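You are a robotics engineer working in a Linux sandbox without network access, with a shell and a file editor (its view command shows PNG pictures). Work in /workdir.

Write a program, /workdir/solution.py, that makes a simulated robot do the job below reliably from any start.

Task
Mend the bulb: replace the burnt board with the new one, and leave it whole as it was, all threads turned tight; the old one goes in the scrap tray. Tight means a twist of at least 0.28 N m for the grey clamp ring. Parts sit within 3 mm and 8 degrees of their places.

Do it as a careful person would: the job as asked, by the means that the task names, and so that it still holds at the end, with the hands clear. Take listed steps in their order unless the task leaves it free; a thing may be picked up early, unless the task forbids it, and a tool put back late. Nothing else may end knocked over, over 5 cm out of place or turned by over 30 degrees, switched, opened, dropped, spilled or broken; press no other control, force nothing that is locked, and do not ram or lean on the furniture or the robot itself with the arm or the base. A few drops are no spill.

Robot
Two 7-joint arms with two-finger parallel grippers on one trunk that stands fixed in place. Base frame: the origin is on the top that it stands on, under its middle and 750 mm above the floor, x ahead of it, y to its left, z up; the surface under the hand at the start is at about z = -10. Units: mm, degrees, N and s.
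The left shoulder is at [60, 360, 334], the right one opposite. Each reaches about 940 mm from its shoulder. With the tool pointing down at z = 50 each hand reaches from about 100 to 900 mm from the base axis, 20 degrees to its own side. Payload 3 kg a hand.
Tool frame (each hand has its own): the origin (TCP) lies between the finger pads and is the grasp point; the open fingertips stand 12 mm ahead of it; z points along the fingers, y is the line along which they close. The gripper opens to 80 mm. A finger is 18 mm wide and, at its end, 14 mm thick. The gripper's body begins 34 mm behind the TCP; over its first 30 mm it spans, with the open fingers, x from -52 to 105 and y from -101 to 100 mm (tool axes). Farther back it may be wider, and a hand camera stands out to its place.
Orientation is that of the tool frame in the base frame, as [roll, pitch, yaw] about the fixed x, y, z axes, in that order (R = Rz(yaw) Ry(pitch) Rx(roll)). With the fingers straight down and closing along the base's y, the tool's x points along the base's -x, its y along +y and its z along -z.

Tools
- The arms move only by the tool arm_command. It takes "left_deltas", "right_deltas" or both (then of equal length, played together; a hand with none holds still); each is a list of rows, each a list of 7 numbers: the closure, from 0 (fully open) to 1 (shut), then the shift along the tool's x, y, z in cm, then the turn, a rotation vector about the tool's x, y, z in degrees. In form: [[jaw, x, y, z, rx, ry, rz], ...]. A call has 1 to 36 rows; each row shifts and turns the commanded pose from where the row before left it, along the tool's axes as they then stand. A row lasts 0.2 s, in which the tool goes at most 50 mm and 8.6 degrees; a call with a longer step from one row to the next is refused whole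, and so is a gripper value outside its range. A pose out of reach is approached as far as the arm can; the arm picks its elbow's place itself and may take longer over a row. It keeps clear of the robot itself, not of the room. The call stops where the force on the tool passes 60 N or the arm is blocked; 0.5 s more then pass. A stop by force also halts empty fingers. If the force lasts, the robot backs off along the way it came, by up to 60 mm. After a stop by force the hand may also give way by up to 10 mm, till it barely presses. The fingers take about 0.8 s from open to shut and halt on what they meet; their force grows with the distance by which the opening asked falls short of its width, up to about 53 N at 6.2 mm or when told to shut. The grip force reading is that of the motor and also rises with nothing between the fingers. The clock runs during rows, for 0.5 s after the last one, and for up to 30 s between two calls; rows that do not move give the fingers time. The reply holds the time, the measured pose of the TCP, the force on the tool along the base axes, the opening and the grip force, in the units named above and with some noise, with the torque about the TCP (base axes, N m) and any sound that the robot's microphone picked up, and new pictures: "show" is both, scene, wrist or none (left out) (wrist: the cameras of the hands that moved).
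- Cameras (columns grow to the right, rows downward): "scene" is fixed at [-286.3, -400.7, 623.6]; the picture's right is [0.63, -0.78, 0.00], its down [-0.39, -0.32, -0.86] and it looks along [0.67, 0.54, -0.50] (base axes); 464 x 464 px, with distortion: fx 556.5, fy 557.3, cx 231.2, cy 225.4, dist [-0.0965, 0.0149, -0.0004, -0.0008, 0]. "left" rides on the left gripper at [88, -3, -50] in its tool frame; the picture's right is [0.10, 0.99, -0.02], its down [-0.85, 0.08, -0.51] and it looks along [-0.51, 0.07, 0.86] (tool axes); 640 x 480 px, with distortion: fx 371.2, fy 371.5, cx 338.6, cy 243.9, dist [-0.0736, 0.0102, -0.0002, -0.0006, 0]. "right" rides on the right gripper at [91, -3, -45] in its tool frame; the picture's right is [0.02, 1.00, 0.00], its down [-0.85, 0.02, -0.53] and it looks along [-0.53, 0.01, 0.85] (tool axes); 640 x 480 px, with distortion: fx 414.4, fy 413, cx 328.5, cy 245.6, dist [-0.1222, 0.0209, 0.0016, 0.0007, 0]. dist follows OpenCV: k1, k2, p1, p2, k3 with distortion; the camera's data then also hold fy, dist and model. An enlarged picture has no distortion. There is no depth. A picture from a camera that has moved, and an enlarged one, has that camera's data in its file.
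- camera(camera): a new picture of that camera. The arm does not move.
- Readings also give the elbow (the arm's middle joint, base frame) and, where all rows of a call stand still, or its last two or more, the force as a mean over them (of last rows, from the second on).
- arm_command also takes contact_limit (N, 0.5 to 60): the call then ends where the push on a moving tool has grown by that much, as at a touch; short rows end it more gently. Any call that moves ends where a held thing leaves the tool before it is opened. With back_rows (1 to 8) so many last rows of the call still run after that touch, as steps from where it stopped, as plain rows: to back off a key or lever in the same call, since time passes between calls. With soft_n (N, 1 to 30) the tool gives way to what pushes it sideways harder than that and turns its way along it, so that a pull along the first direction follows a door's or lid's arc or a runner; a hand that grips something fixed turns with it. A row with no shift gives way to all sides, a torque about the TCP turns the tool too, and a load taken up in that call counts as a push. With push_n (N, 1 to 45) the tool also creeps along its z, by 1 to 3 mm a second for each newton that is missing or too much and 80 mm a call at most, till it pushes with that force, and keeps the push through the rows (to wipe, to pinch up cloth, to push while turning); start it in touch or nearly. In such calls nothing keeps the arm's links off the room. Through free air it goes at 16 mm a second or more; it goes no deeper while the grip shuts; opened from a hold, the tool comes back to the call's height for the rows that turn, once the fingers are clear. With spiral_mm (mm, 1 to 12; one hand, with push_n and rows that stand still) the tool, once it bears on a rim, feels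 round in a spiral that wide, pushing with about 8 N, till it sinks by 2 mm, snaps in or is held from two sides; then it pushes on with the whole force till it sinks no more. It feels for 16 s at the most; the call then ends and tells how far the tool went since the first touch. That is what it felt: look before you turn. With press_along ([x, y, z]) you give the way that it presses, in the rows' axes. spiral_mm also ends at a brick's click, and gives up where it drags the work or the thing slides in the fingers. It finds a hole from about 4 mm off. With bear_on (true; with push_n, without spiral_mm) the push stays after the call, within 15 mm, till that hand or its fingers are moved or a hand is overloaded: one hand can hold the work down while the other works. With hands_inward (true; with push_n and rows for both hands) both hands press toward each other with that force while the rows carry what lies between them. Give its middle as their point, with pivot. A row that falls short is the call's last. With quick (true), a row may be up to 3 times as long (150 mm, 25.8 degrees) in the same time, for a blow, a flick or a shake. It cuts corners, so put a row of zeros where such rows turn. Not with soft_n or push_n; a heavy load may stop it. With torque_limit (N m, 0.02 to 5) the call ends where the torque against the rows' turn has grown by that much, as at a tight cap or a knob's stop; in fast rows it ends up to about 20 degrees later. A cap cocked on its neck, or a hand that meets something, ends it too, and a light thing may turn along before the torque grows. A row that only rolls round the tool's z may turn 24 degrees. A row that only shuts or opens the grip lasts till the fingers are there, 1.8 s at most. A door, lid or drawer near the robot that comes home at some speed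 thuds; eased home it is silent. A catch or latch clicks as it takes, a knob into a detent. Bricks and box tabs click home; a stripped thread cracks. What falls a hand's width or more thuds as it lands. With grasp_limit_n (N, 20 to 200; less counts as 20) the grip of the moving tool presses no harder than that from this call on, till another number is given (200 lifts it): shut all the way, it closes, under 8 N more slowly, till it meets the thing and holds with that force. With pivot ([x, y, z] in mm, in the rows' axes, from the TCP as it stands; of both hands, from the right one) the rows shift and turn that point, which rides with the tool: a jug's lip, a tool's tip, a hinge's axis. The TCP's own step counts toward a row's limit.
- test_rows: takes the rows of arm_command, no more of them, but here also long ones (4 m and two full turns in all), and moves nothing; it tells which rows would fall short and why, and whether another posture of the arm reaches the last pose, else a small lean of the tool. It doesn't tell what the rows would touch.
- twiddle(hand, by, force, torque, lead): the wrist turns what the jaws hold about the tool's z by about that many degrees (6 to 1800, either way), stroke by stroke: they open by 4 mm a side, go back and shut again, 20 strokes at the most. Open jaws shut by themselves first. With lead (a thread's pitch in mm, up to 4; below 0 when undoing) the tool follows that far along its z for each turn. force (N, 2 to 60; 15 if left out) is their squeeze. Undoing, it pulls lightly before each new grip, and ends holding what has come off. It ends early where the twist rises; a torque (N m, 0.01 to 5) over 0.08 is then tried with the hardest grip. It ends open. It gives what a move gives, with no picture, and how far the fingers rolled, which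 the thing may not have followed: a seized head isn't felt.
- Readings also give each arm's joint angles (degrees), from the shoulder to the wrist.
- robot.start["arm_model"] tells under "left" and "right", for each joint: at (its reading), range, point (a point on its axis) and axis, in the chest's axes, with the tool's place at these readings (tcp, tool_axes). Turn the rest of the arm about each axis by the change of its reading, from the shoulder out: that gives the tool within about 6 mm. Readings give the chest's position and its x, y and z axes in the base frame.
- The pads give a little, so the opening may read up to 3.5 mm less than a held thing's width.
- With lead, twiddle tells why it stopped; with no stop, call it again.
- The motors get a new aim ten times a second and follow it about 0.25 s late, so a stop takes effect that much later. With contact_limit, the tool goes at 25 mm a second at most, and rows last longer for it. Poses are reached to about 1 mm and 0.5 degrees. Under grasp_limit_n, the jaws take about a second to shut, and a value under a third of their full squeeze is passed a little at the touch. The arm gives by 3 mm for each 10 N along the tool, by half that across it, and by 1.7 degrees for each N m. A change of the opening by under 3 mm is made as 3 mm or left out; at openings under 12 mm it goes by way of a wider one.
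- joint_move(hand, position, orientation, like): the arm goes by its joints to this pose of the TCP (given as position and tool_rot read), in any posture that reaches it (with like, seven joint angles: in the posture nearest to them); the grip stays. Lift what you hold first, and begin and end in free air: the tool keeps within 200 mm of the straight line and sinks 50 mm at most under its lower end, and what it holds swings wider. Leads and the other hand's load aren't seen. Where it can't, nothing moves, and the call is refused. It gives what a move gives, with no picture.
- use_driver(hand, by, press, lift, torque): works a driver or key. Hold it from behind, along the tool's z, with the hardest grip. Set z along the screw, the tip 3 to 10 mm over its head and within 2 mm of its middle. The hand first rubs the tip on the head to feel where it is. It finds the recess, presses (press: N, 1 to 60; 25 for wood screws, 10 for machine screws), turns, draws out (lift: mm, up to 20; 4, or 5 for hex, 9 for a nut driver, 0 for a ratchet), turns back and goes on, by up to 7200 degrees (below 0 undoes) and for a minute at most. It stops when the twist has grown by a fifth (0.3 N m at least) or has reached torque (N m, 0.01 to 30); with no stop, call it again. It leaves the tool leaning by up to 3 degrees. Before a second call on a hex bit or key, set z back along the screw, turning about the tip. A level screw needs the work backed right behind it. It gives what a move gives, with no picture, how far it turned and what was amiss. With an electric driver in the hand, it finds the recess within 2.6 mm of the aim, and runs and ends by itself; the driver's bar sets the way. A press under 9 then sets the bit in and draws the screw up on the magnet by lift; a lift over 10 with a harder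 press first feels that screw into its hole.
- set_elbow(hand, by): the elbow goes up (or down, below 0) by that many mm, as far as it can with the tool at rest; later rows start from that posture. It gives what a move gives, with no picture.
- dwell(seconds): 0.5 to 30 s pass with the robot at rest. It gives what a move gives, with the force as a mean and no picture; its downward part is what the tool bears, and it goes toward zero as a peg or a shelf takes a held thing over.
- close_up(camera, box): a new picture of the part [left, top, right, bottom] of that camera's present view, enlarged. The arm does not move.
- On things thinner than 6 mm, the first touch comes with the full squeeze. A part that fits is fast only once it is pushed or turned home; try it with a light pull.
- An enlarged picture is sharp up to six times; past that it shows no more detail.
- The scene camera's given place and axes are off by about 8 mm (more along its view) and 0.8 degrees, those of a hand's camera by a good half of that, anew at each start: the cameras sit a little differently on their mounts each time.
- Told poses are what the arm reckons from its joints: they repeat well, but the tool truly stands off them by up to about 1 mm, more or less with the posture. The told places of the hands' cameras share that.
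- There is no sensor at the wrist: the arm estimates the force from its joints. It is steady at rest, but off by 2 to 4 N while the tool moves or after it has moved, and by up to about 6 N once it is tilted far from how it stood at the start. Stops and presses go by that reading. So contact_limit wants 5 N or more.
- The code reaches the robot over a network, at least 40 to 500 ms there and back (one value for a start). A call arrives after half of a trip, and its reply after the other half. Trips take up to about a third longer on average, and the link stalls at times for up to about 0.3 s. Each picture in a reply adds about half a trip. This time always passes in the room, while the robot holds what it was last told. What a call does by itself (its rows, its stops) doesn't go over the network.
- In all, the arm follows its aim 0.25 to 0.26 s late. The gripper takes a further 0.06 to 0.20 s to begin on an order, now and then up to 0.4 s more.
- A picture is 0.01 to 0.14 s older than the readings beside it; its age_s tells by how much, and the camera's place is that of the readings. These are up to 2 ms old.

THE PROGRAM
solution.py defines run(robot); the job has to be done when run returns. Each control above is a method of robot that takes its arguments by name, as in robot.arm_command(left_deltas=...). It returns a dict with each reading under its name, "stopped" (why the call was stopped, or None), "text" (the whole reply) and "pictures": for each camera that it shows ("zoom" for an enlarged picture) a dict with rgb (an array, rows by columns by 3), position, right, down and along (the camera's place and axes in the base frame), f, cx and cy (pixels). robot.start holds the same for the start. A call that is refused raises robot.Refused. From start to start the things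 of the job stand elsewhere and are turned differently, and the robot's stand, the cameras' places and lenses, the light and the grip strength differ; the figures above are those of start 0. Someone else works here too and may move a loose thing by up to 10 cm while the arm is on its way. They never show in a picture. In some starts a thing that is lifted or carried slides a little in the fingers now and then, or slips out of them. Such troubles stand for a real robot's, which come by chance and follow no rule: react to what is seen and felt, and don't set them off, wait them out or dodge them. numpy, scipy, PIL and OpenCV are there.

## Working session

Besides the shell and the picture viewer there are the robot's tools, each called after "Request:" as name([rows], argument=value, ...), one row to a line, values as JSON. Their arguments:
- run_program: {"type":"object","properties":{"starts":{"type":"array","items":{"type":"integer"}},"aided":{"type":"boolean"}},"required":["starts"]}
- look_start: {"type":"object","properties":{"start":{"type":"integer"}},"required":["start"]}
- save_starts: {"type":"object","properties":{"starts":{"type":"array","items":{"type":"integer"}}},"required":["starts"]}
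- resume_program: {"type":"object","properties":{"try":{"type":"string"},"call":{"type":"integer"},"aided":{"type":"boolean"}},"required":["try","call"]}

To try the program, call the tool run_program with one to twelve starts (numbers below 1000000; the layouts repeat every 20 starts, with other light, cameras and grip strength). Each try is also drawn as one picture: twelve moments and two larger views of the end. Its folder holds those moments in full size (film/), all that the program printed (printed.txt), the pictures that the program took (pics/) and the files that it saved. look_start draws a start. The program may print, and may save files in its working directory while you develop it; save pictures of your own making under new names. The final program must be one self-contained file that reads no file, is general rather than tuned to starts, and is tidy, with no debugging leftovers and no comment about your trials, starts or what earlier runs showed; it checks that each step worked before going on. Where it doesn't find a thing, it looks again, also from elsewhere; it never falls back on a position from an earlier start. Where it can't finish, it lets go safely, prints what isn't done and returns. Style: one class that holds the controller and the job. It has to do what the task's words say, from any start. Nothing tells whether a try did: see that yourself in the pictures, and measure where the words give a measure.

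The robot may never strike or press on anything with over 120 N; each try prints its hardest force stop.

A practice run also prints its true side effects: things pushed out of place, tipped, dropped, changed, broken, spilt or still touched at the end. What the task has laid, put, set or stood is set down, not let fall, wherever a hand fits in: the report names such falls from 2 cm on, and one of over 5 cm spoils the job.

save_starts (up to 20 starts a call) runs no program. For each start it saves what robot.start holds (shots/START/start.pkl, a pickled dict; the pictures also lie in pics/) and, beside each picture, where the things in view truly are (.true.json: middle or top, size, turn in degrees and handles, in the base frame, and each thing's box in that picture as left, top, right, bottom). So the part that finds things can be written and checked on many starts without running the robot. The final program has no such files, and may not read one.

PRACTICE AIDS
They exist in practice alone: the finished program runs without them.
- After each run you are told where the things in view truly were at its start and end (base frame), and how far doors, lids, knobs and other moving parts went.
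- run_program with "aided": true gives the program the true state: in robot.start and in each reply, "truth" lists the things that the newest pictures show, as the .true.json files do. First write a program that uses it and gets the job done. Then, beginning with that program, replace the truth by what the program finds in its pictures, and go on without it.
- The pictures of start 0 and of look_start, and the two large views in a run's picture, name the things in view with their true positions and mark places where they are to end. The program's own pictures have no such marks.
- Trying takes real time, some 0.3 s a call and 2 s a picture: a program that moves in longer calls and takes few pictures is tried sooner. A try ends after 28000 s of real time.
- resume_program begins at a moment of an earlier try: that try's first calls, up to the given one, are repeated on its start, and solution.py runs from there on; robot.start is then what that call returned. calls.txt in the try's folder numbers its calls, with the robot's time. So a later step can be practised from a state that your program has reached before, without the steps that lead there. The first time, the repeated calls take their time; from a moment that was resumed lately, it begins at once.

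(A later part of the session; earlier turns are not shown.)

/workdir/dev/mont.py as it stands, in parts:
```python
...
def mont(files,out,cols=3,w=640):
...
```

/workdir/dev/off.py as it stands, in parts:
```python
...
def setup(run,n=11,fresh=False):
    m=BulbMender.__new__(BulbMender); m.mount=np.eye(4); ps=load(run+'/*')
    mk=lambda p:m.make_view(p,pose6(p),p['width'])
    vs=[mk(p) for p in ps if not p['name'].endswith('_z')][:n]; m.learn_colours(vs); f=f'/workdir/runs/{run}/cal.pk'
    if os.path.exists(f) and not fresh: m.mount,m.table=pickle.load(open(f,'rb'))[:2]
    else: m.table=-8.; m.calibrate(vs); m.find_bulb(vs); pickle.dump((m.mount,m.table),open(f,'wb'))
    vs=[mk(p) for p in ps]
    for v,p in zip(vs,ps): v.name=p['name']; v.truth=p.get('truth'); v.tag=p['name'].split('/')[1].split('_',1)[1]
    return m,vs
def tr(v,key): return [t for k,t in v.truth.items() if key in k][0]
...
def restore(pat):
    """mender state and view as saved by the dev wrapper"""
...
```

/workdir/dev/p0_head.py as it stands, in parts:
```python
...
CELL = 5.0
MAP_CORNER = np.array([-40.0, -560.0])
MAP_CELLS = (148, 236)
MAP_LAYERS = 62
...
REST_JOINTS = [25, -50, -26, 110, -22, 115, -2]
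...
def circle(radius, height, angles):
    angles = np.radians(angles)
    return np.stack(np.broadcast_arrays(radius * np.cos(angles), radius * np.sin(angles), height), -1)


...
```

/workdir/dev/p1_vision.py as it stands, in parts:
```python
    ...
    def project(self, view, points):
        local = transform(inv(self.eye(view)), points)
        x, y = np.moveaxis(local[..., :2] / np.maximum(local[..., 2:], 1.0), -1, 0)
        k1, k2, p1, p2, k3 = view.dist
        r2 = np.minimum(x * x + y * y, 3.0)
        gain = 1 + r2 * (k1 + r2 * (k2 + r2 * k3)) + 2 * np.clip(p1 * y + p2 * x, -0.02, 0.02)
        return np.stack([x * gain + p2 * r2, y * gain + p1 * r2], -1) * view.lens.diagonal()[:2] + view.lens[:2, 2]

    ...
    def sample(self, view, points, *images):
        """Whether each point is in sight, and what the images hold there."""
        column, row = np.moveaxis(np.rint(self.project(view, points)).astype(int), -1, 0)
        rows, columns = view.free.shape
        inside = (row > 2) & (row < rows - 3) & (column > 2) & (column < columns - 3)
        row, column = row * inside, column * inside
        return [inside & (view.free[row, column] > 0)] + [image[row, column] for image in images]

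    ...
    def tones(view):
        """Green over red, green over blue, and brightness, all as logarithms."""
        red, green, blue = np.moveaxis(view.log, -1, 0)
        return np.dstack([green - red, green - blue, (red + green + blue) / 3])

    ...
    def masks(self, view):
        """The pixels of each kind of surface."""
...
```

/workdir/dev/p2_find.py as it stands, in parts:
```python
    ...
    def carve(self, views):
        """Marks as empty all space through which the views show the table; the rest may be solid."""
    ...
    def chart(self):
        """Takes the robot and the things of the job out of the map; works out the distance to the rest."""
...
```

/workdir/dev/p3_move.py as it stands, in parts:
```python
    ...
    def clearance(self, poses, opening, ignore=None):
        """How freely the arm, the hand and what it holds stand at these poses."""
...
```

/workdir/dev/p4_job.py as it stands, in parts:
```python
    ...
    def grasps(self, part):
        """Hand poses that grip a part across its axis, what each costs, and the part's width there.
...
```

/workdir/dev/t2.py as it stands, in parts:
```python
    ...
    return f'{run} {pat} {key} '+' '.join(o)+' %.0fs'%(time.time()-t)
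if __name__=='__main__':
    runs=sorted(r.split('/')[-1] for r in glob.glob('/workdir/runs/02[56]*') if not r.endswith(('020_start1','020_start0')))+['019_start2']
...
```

Request:
run_program(starts=[1005,1027,1049,1071,1092,1115,1137,1158,1163,1184], aided=true)

```text
start 1005: the program ran to its end; ended at 483 s after 352 calls; force stops 0; side effects: none; picture: runs/027_start1005/film.png
truly, at the start (base frame, mm): new board middle [271.0, -130.0, 7.0], turned -104.0 degrees; white bulb dome middle [314.0, 74.0, 99.0], turned -86.0 degrees; scrap tray top [387.0, -35.0, 1.0], turned 45.0 degrees; leaflet middle [581.0, 108.0, 125.0], turned -86.0 degrees
truly, at the end (base frame, mm): new board middle [271.0, -130.0, 7.0], turned -104.0 degrees; grey clamp ring middle [314.0, 74.0, 84.0], turned -86.0 degrees; white bulb dome middle [291.0, 194.0, 20.0], turned 56.0 degrees; burnt board middle [314.0, 74.0, 91.0], turned -86.0 degrees; scrap tray top [387.0, -35.0, 1.0], turned 45.0 degrees; scrap tray middle [387.0, -35.0, 9.0], turned 45.0 degrees; leaflet middle [581.0, 108.0, 125.0], turned -86.0 degrees
the dome slipped out of the fingers / the dome is not to be seen / the hand finds no free way x4 / Not done: take the dome off; find the clamp ring;  real 450 s

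start 1027: the program ran to its end; ended at 499 s after 364 calls; force stops 0; side effects: none; picture: runs/027_start1027/film.png
truly, at the start (base frame, mm): new board middle [194.0, 64.0, 3.0], turned -90.0 degrees; white bulb dome middle [364.0, 65.0, 104.0], turned -91.0 degrees; scrap tray top [294.0, -99.0, -4.0], turned -43.0 degrees; leaflet middle [627.0, -32.0, 115.0], turned -88.0 degrees; copper armature middle [459.0, -156.0, 43.0], turned 138.0 degrees
truly, at the end (base frame, mm): new board middle [194.0, 64.0, 3.0], turned -90.0 degrees; grey clamp ring middle [353.0, 650.0, 1.0], turned -72.0 degrees; white bulb dome middle [301.0, 220.0, 17.0], turned -62.0 degrees; burnt board middle [364.0, 65.0, 96.0], turned -93.0 degrees; scrap tray top [294.0, -99.0, -4.0], turned -43.0 degrees; copper armature middle [459.0, -156.0, 43.0], turned 138.0 degrees; scrap tray middle [294.0, -99.0, 5.0], turned -43.0 degrees; leaflet middle [627.0, -32.0, 115.0], turned -88.0 degrees
the clamp ring slipped out of the fingers / the clamp ring is not to be seen x3 / the hand finds no free way x2 / Not done: unscrew the clamp ring; put the burnt bo real 496 s

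start 1049: the program ran to its end; ended at 699 s after 448 calls; force stops 0; side effects: none; picture: runs/027_start1049/film.png
truly, at the start (base frame, mm): new board middle [342.0, -104.0, 3.0], turned 141.0 degrees; white bulb dome middle [323.0, 33.0, 101.0], turned -95.0 degrees; scrap tray top [314.0, -274.0, -4.0], turned -88.0 degrees; spray bottle middle [571.0, -379.0, 127.0], turned -40.0 degrees; leaflet middle [554.0, 119.0, 121.0], turned -83.0 degrees; scrap tray middle [314.0, -274.0, 3.0], turned -88.0 degrees
truly, at the end (base frame, mm): new board middle [366.0, -118.0, 3.0], turned 168.0 degrees; grey clamp ring middle [181.0, -39.0, 1.0], turned 141.0 degrees; white bulb dome middle [180.0, 120.0, 17.0], turned -65.0 degrees; burnt board middle [308.0, -270.0, 7.0], turned -48.0 degrees; scrap tray top [314.0, -274.0, -4.0], turned -88.0 degrees; scrap tray middle [314.0, -274.0, 3.0], turned -88.0 degrees; leaflet middle [554.0, 119.0, 121.0], turned -83.0 degrees; spray bottle middle [571.0, -379.0, 127.0], turned -40.0 degrees
the burnt board slipped out of the fingers / the burnt board is not to be seen / the hand finds no free way x6 / Not done: seat the new board; screw the clamp ring real 628 s

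start 1071: the program ran to its end; ended at 728 s after 387 calls; force stops 0; side effects: none; picture: runs/027_start1071/film.png
truly, at the start (base frame, mm): new board middle [358.0, -70.0, 3.0], turned 74.0 degrees; white bulb dome middle [292.0, 78.0, 96.0], turned -87.0 degrees; scrap tray top [182.0, -15.0, -3.0], turned -130.0 degrees; leaflet middle [568.0, -22.0, 124.0], turned -85.0 degrees; frosted plastic cup middle [549.0, -348.0, 56.0], turned 170.0 degrees; spray bottle middle [351.0, -362.0, 128.0], turned -100.0 degrees
truly, at the end (base frame, mm): white bulb dome middle [292.0, 78.0, 96.0], turned -88.0 degrees; leaflet middle [568.0, -22.0, 124.0], turned -85.0 degrees; scrap tray middle [182.0, -15.0, 5.0], turned -130.0 degrees
the new board slipped out of the fingers / OK real 672 s

start 1092: the program ran to its end; ended at 760 s after 414 calls; force stops 0; side effects: none; picture: runs/027_start1092/film.png
truly, at the start (base frame, mm): new board middle [215.0, 12.0, 7.0], turned 19.0 degrees; white bulb dome middle [201.0, 126.0, 96.0], turned -85.0 degrees; scrap tray top [168.0, -100.0, 1.0], turned 43.0 degrees; leaflet middle [415.0, 111.0, 121.0], turned -91.0 degrees
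truly, at the end (base frame, mm): new board middle [305.0, -89.0, 8.0], turned -130.0 degrees; grey clamp ring middle [380.0, -220.0, 5.0], turned 49.0 degrees; white bulb dome middle [241.0, 260.0, 20.0], turned -74.0 degrees; burnt board middle [167.0, -98.0, 11.0], turned -24.0 degrees; scrap tray top [168.0, -100.0, 1.0], turned 43.0 degrees; scrap tray middle [168.0, -100.0, 8.0], turned 43.0 degrees; leaflet middle [415.0, 111.0, 121.0], turned -91.0 degrees
the new board slipped out of the fingers / the new board is not to be seen / the hand finds no free way x4 / Not done: seat the new board; screw the clamp ring real 668 s

start 1115: the program ran to its end; ended at 812 s after 535 calls; force stops 0; side effects: none; picture: runs/027_start1115/film.png
truly, at the start (base frame, mm): new board middle [185.0, 50.0, 2.0], turned -121.0 degrees; white bulb dome middle [314.0, 143.0, 102.0], turned -86.0 degrees; scrap tray top [405.0, 21.0, -6.0], turned -96.0 degrees; spray bottle middle [588.0, -208.0, 125.0], turned 151.0 degrees; frosted plastic cup middle [407.0, 533.0, 54.0], turned -28.0 degrees; leaflet middle [575.0, 180.0, 124.0], turned -87.0 degrees; scrap tray middle [405.0, 21.0, 2.0], turned -96.0 degrees
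truly, at the end (base frame, mm): 
the clamp ring slipped out of the fingers / the clamp ring does not sit square on the bulb x5 / Not done: screw the clamp ring tight; snap the dom real 853 s

start 1137: the program ran to its end; ended at 618 s after 340 calls; force stops 0; side effects: none; picture: runs/027_start1137/film.png
truly, at the start (base frame, mm): new board middle [267.0, 104.0, 9.0], turned 14.0 degrees; white bulb dome middle [331.0, 192.0, 99.0], turned -95.0 degrees; scrap tray top [330.0, -80.0, 4.0], turned -106.0 degrees; frosted plastic cup middle [515.0, -262.0, 62.0], turned -45.0 degrees; copper armature middle [369.0, 347.0, 50.0], turned -100.0 degrees; spray bottle middle [418.0, 648.0, 134.0], turned 136.0 degrees; leaflet middle [562.0, 241.0, 139.0], turned -102.0 degrees; scrap tray middle [330.0, -80.0, 12.0], turned -106.0 degrees
truly, at the end (base frame, mm): new board middle [332.0, 192.0, 92.0], turned 85.0 degrees; grey clamp ring middle [331.0, 192.0, 85.0], turned -116.0 degrees; white bulb dome middle [75.0, -103.0, 22.0], turned -159.0 degrees; burnt board middle [331.0, -79.0, 14.0], turned -95.0 degrees; scrap tray top [330.0, -80.0, 4.0], turned -106.0 degrees; copper armature middle [369.0, 347.0, 50.0], turned -100.0 degrees; leaflet middle [562.0, 241.0, 139.0], turned -102.0 degrees; spray bottle middle [418.0, 648.0, 134.0], turned 136.0 degrees
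the dome slipped out of the fingers / the hand finds no free way x5 / Not done: snap the dome on; take the hand away real 605 s

start 1158: the program ran to its end; ended at 412 s after 253 calls; force stops 0; side effects: led board old was dropped, not set down; picture: runs/027_start1158/film.png
truly, at the start (base frame, mm): new board middle [235.0, -100.0, 3.0], turned -179.0 degrees; white bulb dome middle [245.0, 66.0, 95.0], turned -90.0 degrees; scrap tray top [259.0, -235.0, -4.0], turned -90.0 degrees; leaflet middle [430.0, 79.0, 129.0], turned -100.0 degrees; copper armature middle [577.0, 407.0, 50.0], turned -29.0 degrees; scrap tray middle [259.0, -235.0, 4.0], turned -90.0 degrees
truly, at the end (base frame, mm): new board middle [235.0, -100.0, 3.0], turned -179.0 degrees; grey clamp ring middle [140.0, 159.0, 1.0], turned 20.0 degrees; white bulb dome middle [240.0, 220.0, 16.0], turned -71.0 degrees; burnt board middle [280.0, -36.0, 3.0], turned 112.0 degrees; scrap tray top [259.0, -235.0, -4.0], turned -90.0 degrees; leaflet middle [430.0, 79.0, 129.0], turned -100.0 degrees; scrap tray middle [259.0, -235.0, 4.0], turned -90.0 degrees
the burnt board slipped out of the fingers / the hand finds no free way x5 / Not done: put the burnt board in the scrap tray; f real 397 s

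start 1163: the program ran to its end; ended at 377 s after 251 calls; force stops 0; side effects: none; picture: runs/027_start1163/film.png
truly, at the start (base frame, mm): new board middle [363.0, -131.0, 8.0], turned 66.0 degrees; white bulb dome middle [342.0, 142.0, 97.0], turned -96.0 degrees; scrap tray top [355.0, -24.0, 2.0], turned -93.0 degrees; frosted plastic cup middle [365.0, 347.0, 61.0], turned -80.0 degrees; leaflet middle [615.0, 197.0, 131.0], turned -99.0 degrees; scrap tray middle [355.0, -24.0, 10.0], turned -93.0 degrees
truly, at the end (base frame, mm): new board middle [363.0, -131.0, 8.0], turned 66.0 degrees; grey clamp ring middle [342.0, 142.0, 82.0], turned -96.0 degrees; white bulb dome middle [194.0, 152.0, 20.0], turned -111.0 degrees; burnt board middle [342.0, 142.0, 90.0], turned -96.0 degrees; scrap tray top [355.0, -24.0, 2.0], turned -93.0 degrees; scrap tray middle [355.0, -24.0, 10.0], turned -93.0 degrees; frosted plastic cup middle [365.0, 347.0, 61.0], turned -80.0 degrees; leaflet middle [615.0, 197.0, 131.0], turned -99.0 degrees
the dome slipped out of the fingers / the hand finds no free way x4 / the dome is not to be seen / Not done: take the dome off; find the clamp ring;  real 357 s

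start 1184: the program ran to its end; ended at 563 s after 305 calls; force stops 0; side effects: none; picture: runs/027_start1184/film.png
truly, at the start (base frame, mm): new board middle [135.0, 184.0, 10.0], turned 162.0 degrees; white bulb dome middle [214.0, 138.0, 106.0], turned -93.0 degrees; scrap tray top [158.0, -46.0, 3.0], turned -131.0 degrees; frosted plastic cup middle [358.0, 568.0, 62.0], turned 117.0 degrees; leaflet middle [432.0, 144.0, 135.0], turned -80.0 degrees
truly, at the end (base frame, mm): white bulb dome middle [214.0, 138.0, 106.0], turned -94.0 degrees; burnt board middle [150.0, -38.0, 14.0], turned 13.0 degrees; scrap tray top [158.0, -46.0, 3.0], turned -131.0 degrees; leaflet middle [432.0, 144.0, 135.0], turned -80.0 degrees; scrap tray middle [158.0, -46.0, 12.0], turned -131.0 degrees
the new board slipped out of the fingers / OK real 538 s
```

```bash
cd /workdir/dev; for s in 1005 1163 1137 1158 1092 1049 1027; do echo "== $s"; sed -n '/FAULT/,$p' ../runs/027_start$s/log.txt | grep -E "FAULT|NEAR|failed|Mishap|CONFIRM|STEP" | sed -e 's/RECOGNISE//' -e 's/  */ /g' | cut -c1-165 | awk '!s[$0]++' | head -12; done
```

```text
== 1005
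FAULT at [314.5 83.3 144. ]
APPROACH failed 1292 of 8313 park
Mishap: the dome slipped out of the fingers
NEAR 24 dome [290.6 193.7 26.4] [290.8 193. 4.6] ax[-0. -0.4 57.3] yaw-0.0 q 0.56 TRUE [291.0, 194.0] [-3.0, 43.0] tilt180 yaw56.0
NEAR 27 dome [496.6 193.2 24.7] [533.2 188.3 39.1] ax[-36.6 17. 40.7] yaw12.5 q 0.31 TRUE [291.0, 194.0] [-3.0, 43.0] tilt180 yaw56.0
NEAR 30 dome [499.3 265.7 20.3] [510.2 258. 30.3] ax[ 4.3 23.8 51.9] yaw1.1 q 0.23 TRUE [291.0, 194.0] [-3.0, 43.0] tilt180 yaw56.0
NEAR 44 dome [290.9 193.7 28.2] [291. 193.1 -0.1] ax[-0.3 0.2 57.3] yaw0.0 q 0.52 TRUE [291.0, 194.0] [-3.0, 43.0] tilt180 yaw56.0
NEAR 47 dome [549.3 301. 32.4] [560.5 302.1 30.8] ax[ 4.2 -57.1 -0.2] yaw4.2 q 0.51 TRUE [291.0, 194.0] [-3.0, 43.0] tilt180 yaw56.0
Mishap: the dome is not to be seen
NEAR 53 dome [290.5 194. 26. ] [291.1 193.1 -0.3] ax[-0.2 0.4 57.3] yaw0.0 q 0.51 TRUE [291.0, 194.0] [-3.0, 43.0] tilt180 yaw56.0
NEAR 56 dome [500.7 274.4 19.1] [505.9 278.7 35.7] ax[ 5.8 -2.7 56.9] yaw-0.2 q 0.26 TRUE [291.0, 194.0] [-3.0, 43.0] tilt180 yaw56.0
NEAR 59 dome [512.4 281.4 24.1] [532. 274.4 34.5] ax[-28.1 -6.2 49.5] yaw-4.4 q 0.37 TRUE [291.0, 194.0] [-3.0, 43.0] tilt180 yaw56.0
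== 1163
FAULT at [281.4 141.7 142.6]
APPROACH failed 1089 of 7327 park
Mishap: the dome slipped out of the fingers
NEAR 24 dome [194. 152.5 28.1] [193.8 152.7 6.8] ax[-0.3 -0.4 57.3] yaw0.1 q 0.35 TRUE [194.0, 152.0] [-2.0, 42.0] tilt180 yaw-111.0
NEAR 27 dome [531.4 244.3 33. ] [557.6 258.9 41.8] ax[-27. 44.6 -23.8] yaw40.1 q 0.20 TRUE [194.0, 152.0] [-2.0, 42.0] tilt180 yaw-111.0
APPROACH failed 0 of 400 look_around
Mishap: the hand finds no free way
NEAR 33 dome [193.7 152.5 27.8] [193.8 152.5 6.8] ax[-0.2 -0.2 57.3] yaw-0.0 q 0.42 TRUE [194.0, 152.0] [-2.0, 42.0] tilt180 yaw-111.0
NEAR 36 dome [529.9 236.1 27.9] [551.7 260.5 56.2] ax[-45.2 14.8 -32. ] yaw131.9 q 0.22 TRUE [194.0, 152.0] [-2.0, 42.0] tilt180 yaw-111.0
NEAR 39 dome [484.9 54.3 7.3] [524.3 56.6 41.5] ax[-48.4 13.7 -27.3] yaw128.2 q 0.13 TRUE [194.0, 152.0] [-2.0, 42.0] tilt180 yaw-111.0
NEAR 53 dome [ 237.8 -556.1 16.9] [ 229.8 -570.7 -18.4] ax[11.6 11. 55. ] yaw-1.1 q 0.25 TRUE [194.0, 152.0] [-2.0, 42.0] tilt180 yaw-111.0
Mishap: the dome is not to be seen
== 1137
FAULT at [309.7 158.1 145.8]
APPROACH failed 25 of 49 set_on_bulb
Mishap: the dome slipped out of the fingers
APPROACH failed 0 of 400 look_around
Mishap: the hand finds no free way
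NEAR 57 dome [506. 383.3 36.7] [514.1 370.8 27.6] ax[-10.9 -56.2 -1.3] yaw-11.0 q 0.38 TRUE [75.0, -103.0] [-1.0, 45.0] tilt180 yaw-159.0
== 1158
FAULT at [249.6 -4.5 201. ]
APPROACH failed 60 of 5733 scrap_old_board
Mishap: the burnt board slipped out of the fingers
NEAR 29 burnt board [344.4 75.4 14.8] [351.6 71.5 20.5] ax[-37.4 22.7 -37. ] yaw140.7 q 0.36 TRUE [280.0, -36.0] [-25.0, 31.0] tilt125 yaw112.0
NEAR 32 burnt board [ 493.5 -122.4 -0. ] [ 494.4 -118.3 -11.8] ax[ 0.5 0.3 57.3] yaw-0.0 q 0.00 TRUE [280.0, -36.0] [-25.0, 31.0] tilt125 yaw112.0
NEAR 35 burnt board [320.6 -85.4 21.7] [323.3 -86.4 41.1] ax[-15.4 -54.5 9. ] yaw-13.5 q 0.28 TRUE [280.0, -36.0] [-25.0, 31.0] tilt125 yaw112.0
NEAR 49 burnt board [278.6 -36.9 3. ] [283.7 -29.6 9.4] ax[-24.6 -39.6 -33.3] yaw-38.0 q 0.85 TRUE [280.0, -36.0] [-25.0, 31.0] tilt125 yaw112.0
APPROACH failed 0 of 95 pick_up
Mishap: the hand finds no free way
== 1092
FAULT at [202.7 108.6 123.6]
APPROACH failed 2 of 3 fit_new_board
Mishap: the new board slipped out of the fingers
NEAR 38 new board [200.6 126.5 69.5] [200.5 126.8 75.8] ax[ 3.9 10.5 -56.2] yaw-0.3 q 0.58 TRUE [305.0, -89.0] [-14.0, 29.0] tilt125 yaw-130.0
NEAR 41 new board [200.7 126.4 69.6] [201.3 125.5 79.6] ax[ -5.2 7.7 -56.5] yaw0.9 q 0.62 TRUE [305.0, -89.0] [-14.0, 29.0] tilt125 yaw-130.0
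NEAR 44 new board [199.2 133.3 59. ] [200.9 126.7 76. ] ax[ -5.8 11.1 -55.9] yaw0.3 q 0.54 TRUE [305.0, -89.0] [-14.0, 29.0] tilt125 yaw-130.0
NEAR 58 new board [201.2 126.1 68.4] [201. 125.6 78.4] ax[ 2.2 12.4 -55.9] yaw0.1 q 0.56 TRUE [305.0, -89.0] [-14.0, 29.0] tilt125 yaw-130.0
NEAR 61 new board [201.1 126.4 68.2] [201.5 126.8 72.6] ax[ -2.5 -0.6 -57.2] yaw-0.1 q 0.41 TRUE [305.0, -89.0] [-14.0, 29.0] tilt125 yaw-130.0
NEAR 64 new board [304.7 -89. 7.1] [310.3 -94.4 14.1] ax[-34.3 31.3 -33.6] yaw88.6 q 0.66 TRUE [305.0, -89.0] [-14.0, 29.0] tilt125 yaw-130.0
Mishap: the new board is not to be seen
NEAR 70 new board [200.9 126. 70. ] [201.3 125.5 78.2] ax[ 7.8 10.4 -55.8] yaw-0.5 q 0.63 TRUE [305.0, -89.0] [-14.0, 29.0] tilt125 yaw-130.0
NEAR 73 new board [208.4 116.9 74.2] [200.9 126.6 75.8] ax[ 13.1 4.7 -55.6] yaw0.5 q 0.53 TRUE [305.0, -89.0] [-14.0, 29.0] tilt125 yaw-130.0
== 1049
FAULT at [322.2 4.1 147.7]
APPROACH failed 76 of 5733 scrap_old_board
Mishap: the burnt board slipped out of the fingers
NEAR 29 burnt board [478.6 90.2 20. ] [482.2 94.2 27.5] ax[-20.9 -8.6 -52.7] yaw-118.0 q 0.45 TRUE [130.0, -133.0] [-8.0, 14.0] tilt0 yaw22.0
NEAR 32 burnt board [359. 41.7 6.5] [349.7 67.6 8.2] ax[ 55.4 0.9 -14.8] yaw-161.4 q 0.21 TRUE [130.0, -133.0] [-8.0, 14.0] tilt0 yaw22.0
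NEAR 35 burnt board [496.3 -57.7 26.5] [499.7 -59.1 35.7] ax[ -6.5 4.1 -56.8] yaw0.2 q 0.25 TRUE [130.0, -133.0] [-8.0, 14.0] tilt0 yaw22.0
NEAR 49 burnt board [481.5 91.9 13.1] [482.5 94. 27.4] ax[-21.8 -6.4 -52.6] yaw-118.7 q 0.44 TRUE [130.0, -133.0] [-8.0, 14.0] tilt0 yaw22.0
NEAR 52 burnt board [344.4 85.9 8.9] [343.3 86.6 11.8] ax[ 15. -44.4 -33. ] yaw29.0 q 0.26 TRUE [130.0, -133.0] [-8.0, 14.0] tilt0 yaw22.0
NEAR 55 burnt board [ 139.4 -130.3 0.4] [ 130.1 -129.8 5.2] ax[ 29.7 -31.5 -37.5] yaw73.6 q 0.34 TRUE [130.0, -133.0] [-8.0, 14.0] tilt0 yaw22.0
Mishap: the burnt board is not to be seen
NEAR 61 burnt board [356.6 6.3 10.4] [345.1 10.3 8.3] ax[ 54.9 -5.3 -15.6] yaw133.5 q 0.32 TRUE [130.0, -133.0] [-8.0, 14.0] tilt0 yaw22.0
NEAR 64 burnt board [479.7 92.9 16.5] [483.8 94.5 25.6] ax[-21.6 -8.7 -52.4] yaw-118.2 q 0.44 TRUE [130.0, -133.0] [-8.0, 14.0] tilt0 yaw22.0
== 1027
FAULT at [368. 83. 284.1]
APPROACH failed 684 of 7429 park
Mishap: the clamp ring slipped out of the fingers
Mishap: the clamp ring is not to be seen
APPROACH failed 0 of 400 look_around
Mishap: the hand finds no free way
```

```bash
cd /workdir/dev; cat > t1.py <<'E'
from off import *
ims=[]
for pat,kind,key in (('027_start1005/02[2-4]*','white','dome'),('027_start1163/02[2-4]*','white','dome'),('027_start1158/04[7-9]*','burnt','burnt'),('027_start1092/06[2-4]*','new','new board'),('027_start1049/05[3-5]*','burnt','burnt'),('027_start1092/03[6-8]*','new',None)):
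  for m,v in restore(pat):
    im=v.rgb[:,:,::-1].copy(); k=m.masks(v)[kind]
    u=m.project(v,np.array(tr(v,key)['centre'],float) if key else m.bulb[:3,3]); M=np.array([[2,0,160-2*u[0]],[0,2,120-2*u[1]]])
    im=cv2.warpAffine(im,M,(320,240)); k=cv2.warpAffine(k.astype(np.uint8),M,(320,240))>0
    e=k&~ndimage.binary_erosion(k); im[e]=(255,0,255); ims.append(im)
mont(ims,'/workdir/pics/m.png',6,280)
E
python3 t1.py; sed -n '/FAULT/,$p' ../runs/027_start1115/log.txt | grep -E "FAULT|NEAR|failed|Mishap|CONFIRM|STEP|HELD|LOWER" | sed -e 's/RECOGNISE//' -e 's/  */ /g' | cut -c1-235 | head -22;  sed -n '/STEP fit_new/,$p' ../runs/027_start1049/log.txt | grep -E "FAULT|NEAR|failed|Mishap|CONFIRM|STEP|HELD|LOWER" | sed -e 's/RECOGNISE//' -e 's/  */ /g' | cut -c1-185 | head -8
```

```text
FAULT at [306.1 98.7 138. ]
APPROACH failed 25 of 49 set_on_bulb
Mishap: the clamp ring slipped out of the fingers
NEAR 41 clamp ring [282.6 -69.4 -0.5] [282.4 -66.7 -9.7] ax[-1.1 -1. 57.3] yaw-0.0 q 0.52 TRUE [282.0, -64.0] [-9.0, 17.0] tilt172 yaw71.0
NEAR 55 clamp ring [282.1 -67.6 0.1] [282.1 -66.8 -8.8] ax[-0.5 -0.9 57.3] yaw-0.0 q 0.63 TRUE [282.0, -64.0] [-9.0, 17.0] tilt172 yaw71.0
CONFIRM 56 clamp ring [282. -67.1 -8.5] ax[ 0. -1.1 57.3] yaw-0.0 was [282.1 -66.8 -8.8] sup 0.73 TRUE [282.0, -64.0] [-9.0, 17.0] tilt172 yaw71.0
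HELD 57 clamp ring True [ 0.7 0.4 14.6] ax[ 16.3 0.7 -54.9] yaw-60.1 was [ 0. 0. 16.] ax[ 1. 0.4 -57.3] yaw-60.1 world [313.6 141.6 123.6] ax[ 7. -13.6 55.2] yaw-0.2 sup 0.77 TRUE [313.0, 143.0] [121.0, 140.0] tilt179 yaw71.0
LOWER 10.2
HELD 58 clamp ring True [ 1. 0.6 14.5] ax[ 16.2 0.4 -55. ] yaw-61.1 was [ 0.7 0.4 14.6] ax[ 16.3 0.7 -54.9] yaw-60.1 world [313.8 141.9 125.1] ax[-0.1 -0.2 57.3] yaw0.2 sup 0.76 TRUE [313.0, 145.0] [112.0, 150.0] tilt164 yaw70.0
LOWER 10.3
HELD 59 clamp ring True [ 1.2 0.9 14.2] ax[ 16. 0.4 -55. ] yaw-61.2 was [ 1. 0.6 14.5] ax[ 16.2 0.4 -55. ] yaw-61.1 world [313.3 141.7 125. ] ax[-0.3 -0.1 57.3] yaw0.3 sup 0.81 TRUE [312.0, 145.0] [112.0, 150.0] tilt164 yaw70.0
LOWER 9.7
HELD 60 clamp ring True [ 0.9 0.6 14.5] ax[ 16.5 0.4 -54.9] yaw-61.1 was [ 1.2 0.9 14.2] ax[ 16. 0.4 -55. ] yaw-61.2 world [312.7 144.5 125.1] ax[-0.1 -0.5 57.3] yaw0.3 sup 0.79 TRUE [312.0, 147.0] [112.0, 150.0] tilt164 yaw70.0
LOWER 11.1
Mishap: the clamp ring does not sit square on the bulb
LOWER 7.8
CONFIRM 61 clamp ring [240.7 -0.1 -8.5] ax[ 0.5 -1.2 57.3] yaw0.2 was [240.6 -0.2 -10.5] sup 0.82 TRUE [241.0, 0.0] [-9.0, 8.0] tilt180 yaw64.0
CONFIRM 62 clamp ring [241.1 -0.7 -8.3] ax[ 0.5 -0.9 57.3] yaw0.2 was [240.7 -0.1 -8.5] sup 0.78 TRUE [241.0, 0.0] [-9.0, 8.0] tilt180 yaw64.0
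HELD 63 clamp ring True [-0.5 0.2 15. ] ax[ 1.7 0.1 -57.3] yaw-60.4 was [-0.5 0. 15.9] ax[ 1. 0.1 -57.3] yaw-60.4 world [314. 141.9 122.2] ax[ 0.5 -0.8 57.3] yaw0.1 sup 0.80 TRUE [314.0, 143.0] [120.0, 139.0] tilt179 yaw64.0
LOWER 7.2
HELD 64 clamp ring True [-0.1 0.1 14.7] ax[ 1.4 0.1 -57.3] yaw-60.4 was [-0.5 0.2 15. ] ax[ 1.7 0.1 -57.3] yaw-60.4 world [314.5 141.3 122.5] ax[-0.2 0.1 57.3] yaw0.3 sup 0.76 TRUE [314.0, 143.0] [119.0, 139.0] tilt178 yaw64.0
LOWER 7.6
STEP fit_new_board call 389
CONFIRM 96 new board [ 365.6 -117.8 -7.8] ax[-0.7 -0.6 57.3] yaw-12.5 was [ 342.3 -103.8 -7.4] sup 1.00 TRUE [366.0, -118.0] [-8.0, 14.0] tilt0 yaw168.0
APPROACH failed 0 of 931 pick_up
Mishap: the hand finds no free way
CONFIRM 98 new board [ 365.7 -117.8 -8.3] ax[-0.3 -0. 57.3] yaw167.6 was [ 365.6 -117.8 -7.8] sup 1.00 TRUE [366.0, -118.0] [-8.0, 14.0] tilt0 yaw168.0
APPROACH failed 0 of 931 pick_up
Mishap: the hand finds no free way
CONFIRM 100 new board [ 365.6 -118.1 -8.1] ax[-0.1 0.1 57.3] yaw167.6 was [ 365.7 -117.8 -8.3] sup 1.00 TRUE [366.0, -118.0] [-8.0, 14.0] tilt0 yaw168.0
```

View /workdir/pics/m.png

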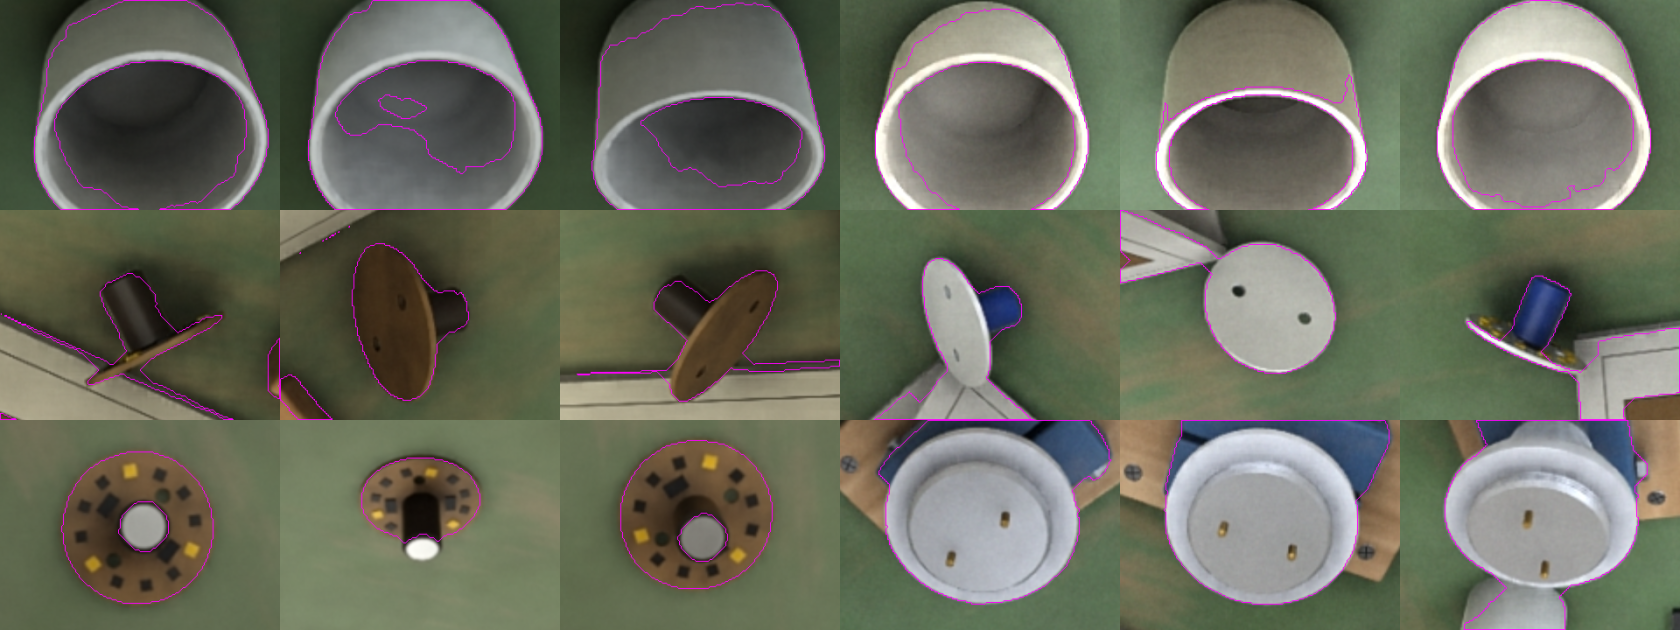

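```bash
cd /workdir/dev; cat >> off.py <<'E'
def mapped(run,pat):
    """state at the view `pat`, with the obstacle map rebuilt"""
    R=restore(run+'/0[01]*'); m,v=restore(run+'/'+pat)[0]; m.parts=[m.dome,m.ring,m.old,m.new]
    m.empty=np.zeros(MAP_CELLS+(MAP_LAYERS,),bool); m.hand='right'; m.reply={'left_joint angles':REST_JOINTS,'right_grip_width':v.p['width']}; m.retries=0; m.chance=np.random.default_rng(0); m.aim=v.p['pose']
    now=m.new.place; m.new.place=None; m.carve([w for _,w in R[:11]]); m.chart(); m.new.place=R[18][0].new.place; m.carve([w for _,w in R[11:14]]); m.chart(); m.new.place=now
    return m,v,[w for _,w in R]
def mapim(m,marks=()):
    h=(m.solid*np.arange(1,MAP_LAYERS+1)).max(2); im=cv2.applyColorMap((np.sqrt(h/62)*255).astype(np.uint8),cv2.COLORMAP_TURBO); im[h==0]=0; im=cv2.resize(im,None,fx=4,fy=4,interpolation=cv2.INTER_NEAREST)
    for p in [x.place[:2,3] for x in m.parts if x.place is not None]+list(marks): c=((np.array(p)-MAP_CORNER)/CELL*4+2).astype(int); cv2.circle(im,(c[1],c[0]),16,(255,255,255),1)
    return im[::-1,::-1].copy()
E
cat > t1.py <<'E'
from off import *
m,v,vs=mapped('027_start1049','097*')
a=mapim(m); b=np.vstack([cv2.resize(x.rgb[:,:,::-1],(394,296)) for x in (v,vs[1])])
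cv2.imwrite('/workdir/pics/m.png',np.hstack([a,b]))
poses,costs,w=m.grasps(m.new); print(m.clearance(poses,34,m.new).max(), poses[poses[:,4]==0][0], m.table, m.size)
E
python3 t1.py; grep -E "new board" ../runs/027_start1049/log.txt | grep -v "^far" | head -3 | cut -c1-200
```

```text
-8.77946949005127 [ 365.35 -118.01   14.8  -240.      0.      0.  ] -7.8623639210870095 1.0291598331223017
NEAR RECOGNISE 17 new board [ 342.8 -104.3    3.9] [ 342.3 -103.8   -7.4] ax[-0.4 -0.9 57.3] yaw-0.0 q 0.88 TRUE [342.0, -104.0] [-8.0, 14.0] tilt0 yaw141.0
CONFIRM 96 new board [ 365.6 -117.8   -7.8] ax[-0.7 -0.6 57.3] yaw-12.5 was [ 342.3 -103.8   -7.4] sup 1.00 TRUE [366.0, -118.0] [-8.0, 14.0] tilt0 yaw168.0
CONFIRM 98 new board [ 365.7 -117.8   -8.3] ax[-0.3 -0.  57.3] yaw167.6 was [ 365.6 -117.8   -7.8] sup 1.00 TRUE [366.0, -118.0] [-8.0, 14.0] tilt0 yaw168.0
```

View /workdir/pics/m.png

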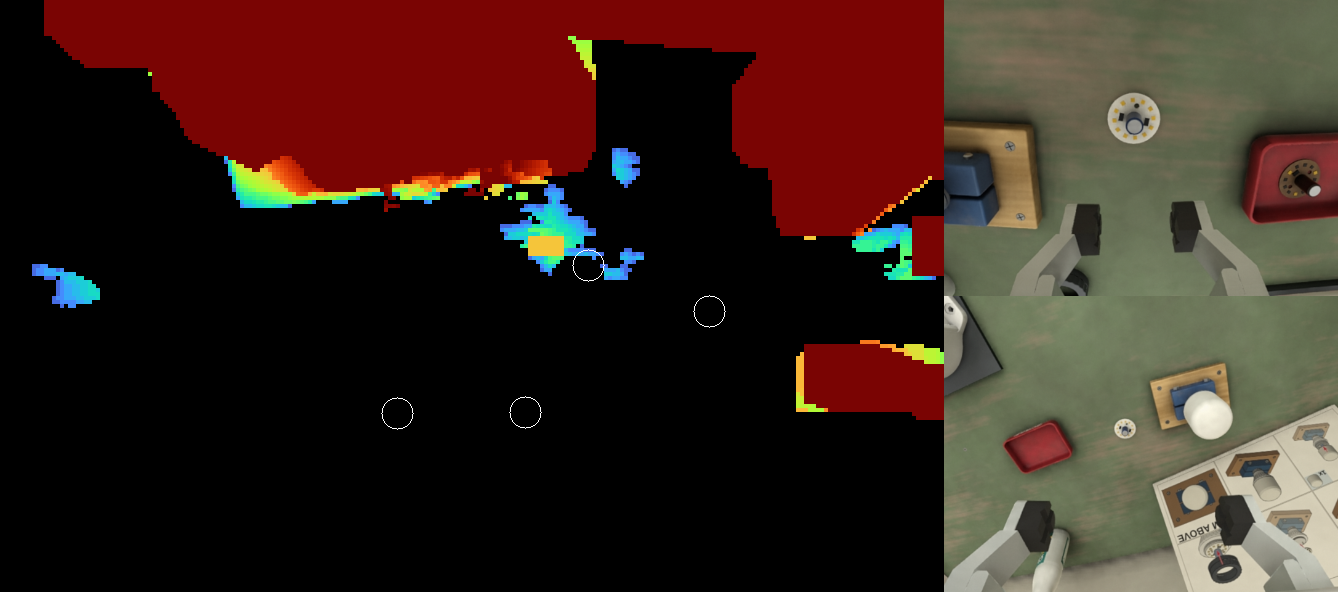

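```bash
cd /workdir/dev; cat > t5.py <<'E'
from off import *
from multiprocessing import Pool
def job(run):
    m,v,vs=mapped(run,'019*'); x,y=np.mgrid[600:60:-2.5,560:-520:-2.5]; P=np.dstack([x,y,0*x+m.table]); S=[]
    for w in vs[:14]:
        vis,c=m.sample(w,P,w.rgb); c=c.astype(np.float32); c[~vis]=np.nan; S.append(c)
    import warnings; warnings.simplefilter('ignore')
    im=np.nan_to_num(np.nanmedian(S,0)*1.3).clip(0,255).astype(np.uint8)[:,:,::-1].copy()
    h=(m.solid*np.arange(1,MAP_LAYERS+1)).max(2)*5; i=np.rint((P[...,:2]-MAP_CORNER)/CELL).astype(int); H=h[i[...,0],i[...,1]]
    for t,c in((0,(255,255,0)),(40,(0,255,255)),(120,(0,0,255))): k=H>t; im[k&~ndimage.binary_erosion(k)]=c
    cv2.putText(im,run,(3,210),0,0.42,(255,255,255),1); return im
if __name__=='__main__':
    runs=sorted(r.split('/')[-1] for a in sys.argv[1:] for r in glob.glob('/workdir/runs/'+a))
    ims=Pool(2).map(job,runs); ims+=[0*ims[0]]*(-len(ims)%4)
    cv2.imwrite('/workdir/pics/m.png',np.vstack([np.hstack(ims[i:i+4]) for i in range(0,len(ims),4)]))
E
OMP_NUM_THREADS=1 python3 t5.py '02[67]*'
```

```text
(no output)
```

View /workdir/pics/m.png

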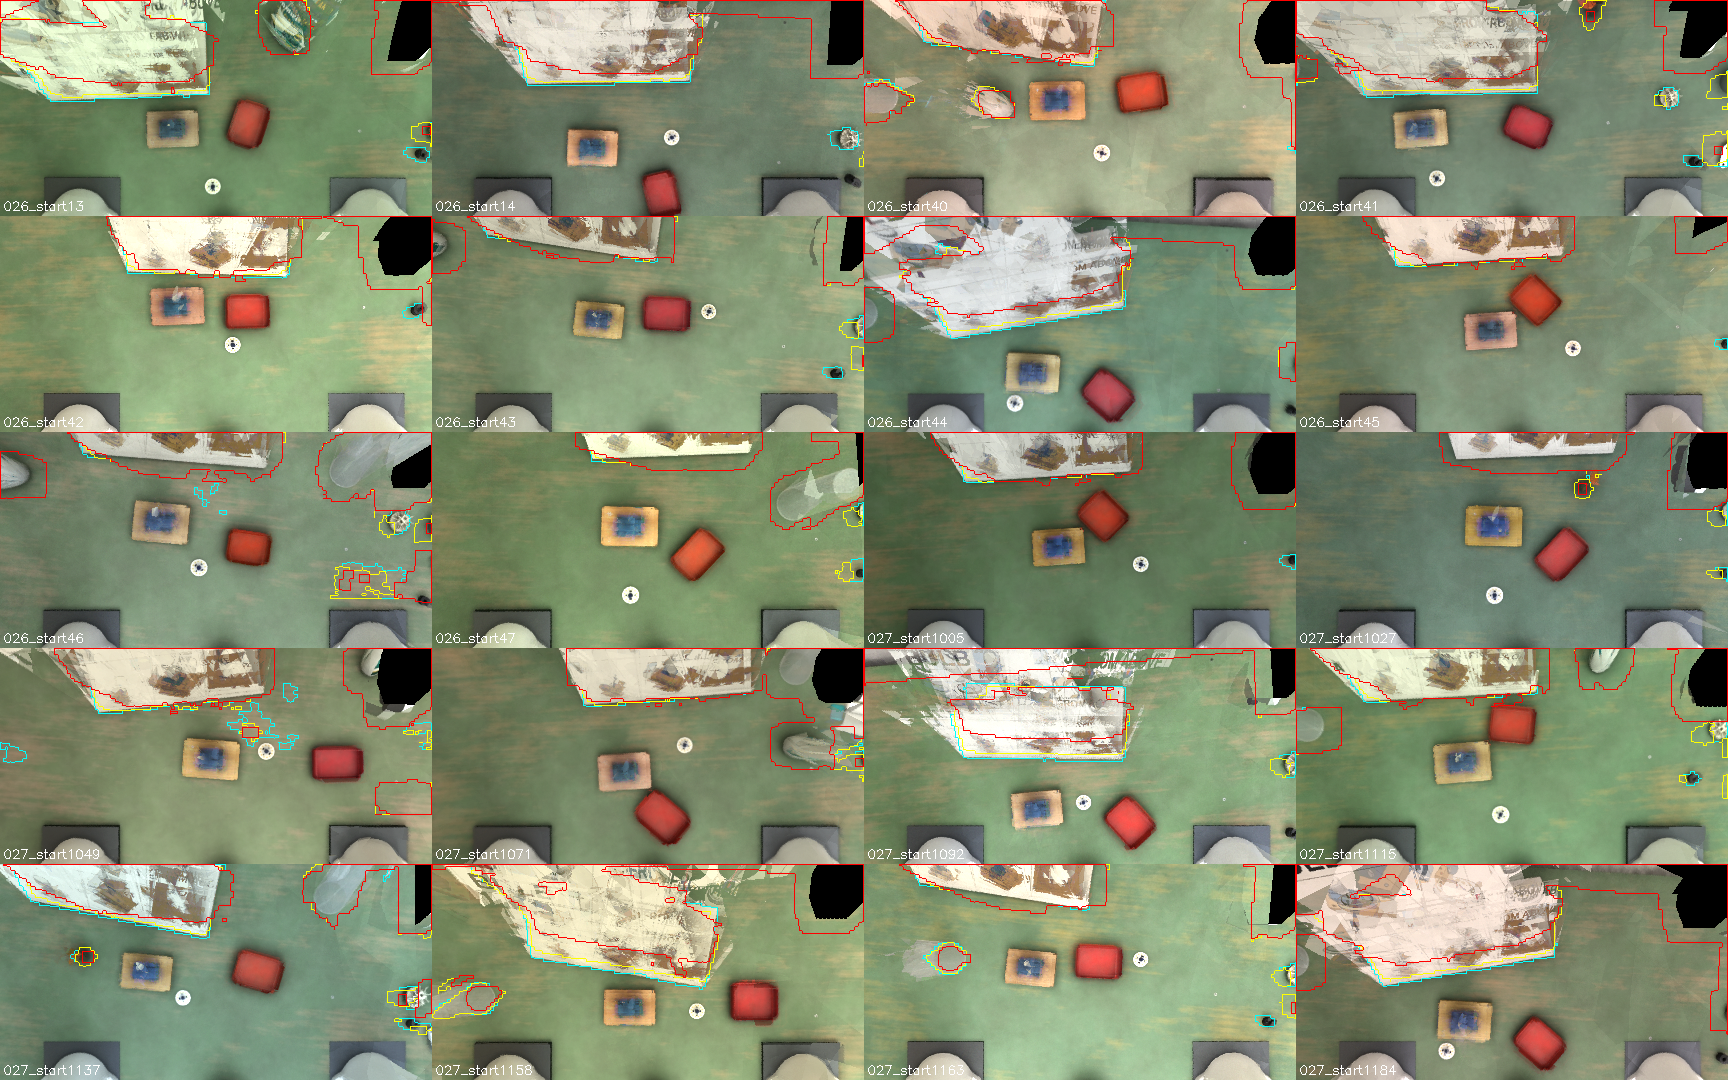

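```bash
cd /workdir/dev; cat > t1.py <<'E'
from off import *
import warnings; warnings.simplefilter('ignore')
for run in sorted(r.split('/')[-1] for r in glob.glob('/workdir/runs/02[67]*')):
    R=restore(run+'/0[01]*'); m=R[18][0]; x,y=np.mgrid[170:260:2.,-440:-330:2.].reshape(2,-1); P=np.c_[x,y,0*x+m.table]; S=[]
    for _,v in R[:11]:
        t=cv2.blur(m.tones(v),(3,3))-m.white; plain=norm(t[...,:2]-m.table_tone[:2],axis=-1)<.06; t[...,2]-=np.median(t[plain][:,2]); vis,c=m.sample(v,P,t); S.append(c[vis])
    S=np.concatenate(S); w=S[S[:,0]<np.percentile(S[:,0],4)]
    print(run,m.table_tone[:2],'worn',np.median(w,0),'yellow p5 %.2f'%np.percentile(S[:,1],5),'slope %.2f'%((np.median(w[:,1])-m.table_tone[1])/(m.table_tone[0]-np.median(w[:,0]))))
E
python3 t1.py
```

```text
026_start13 [0.15 0.17] worn [-0.06  0.16  0.1 ] yellow p5 0.15 slope -0.05
026_start14 [0.15 0.13] worn [0.11 0.13 0.02] yellow p5 0.11 slope 0.04
026_start40 [0.15 0.12] worn [-0.    0.16  0.13] yellow p5 0.11 slope 0.31
026_start41 [0.14 0.09] worn [0.02 0.14 0.02] yellow p5 0.09 slope 0.37
026_start42 [0.18 0.2 ] worn [-0.02  0.19  0.13] yellow p5 0.18 slope -0.02
026_start43 [0.14 0.14] worn [-0.03  0.15  0.09] yellow p5 0.13 slope 0.06
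026_start44 [0.21 0.18] worn [ 0.15  0.22 -0.  ] yellow p5 0.16 slope 0.75
026_start45 [0.2  0.12] worn [0.03 0.24 0.15] yellow p5 0.11 slope 0.73
026_start46 [0.12 0.14] worn [-0.07  0.1   0.09] yellow p5 0.09 slope -0.21
026_start47 [0.13 0.18] worn [-0.05  0.13  0.15] yellow p5 0.13 slope -0.22
027_start1005 [0.19 0.26] worn [-0.08  0.21  0.19] yellow p5 0.20 slope -0.19
027_start1027 [0.17 0.12] worn [0.02 0.19 0.17] yellow p5 0.11 slope 0.42
027_start1049 [0.11 0.15] worn [-0.02  0.09  0.07] yellow p5 0.10 slope -0.45
027_start1071 [0.14 0.17] worn [-0.04  0.15  0.21] yellow p5 0.14 slope -0.14
027_start1092 [0.16 0.24] worn [-0.04  0.2   0.08] yellow p5 0.20 slope -0.21
027_start1115 [0.19 0.17] worn [-0.01  0.24  0.1 ] yellow p5 0.18 slope 0.32
027_start1137 [0.13 0.15] worn [-0.02  0.14  0.03] yellow p5 0.13 slope -0.06
027_start1158 [0.15 0.16] worn [0.03 0.15 0.04] yellow p5 0.15 slope -0.03
027_start1163 [0.2  0.15] worn [0.01 0.28 0.04] yellow p5 0.14 slope 0.66
027_start1184 [0.15 0.18] worn [0.09 0.18 0.02] yellow p5 0.16 slope -0.08
```

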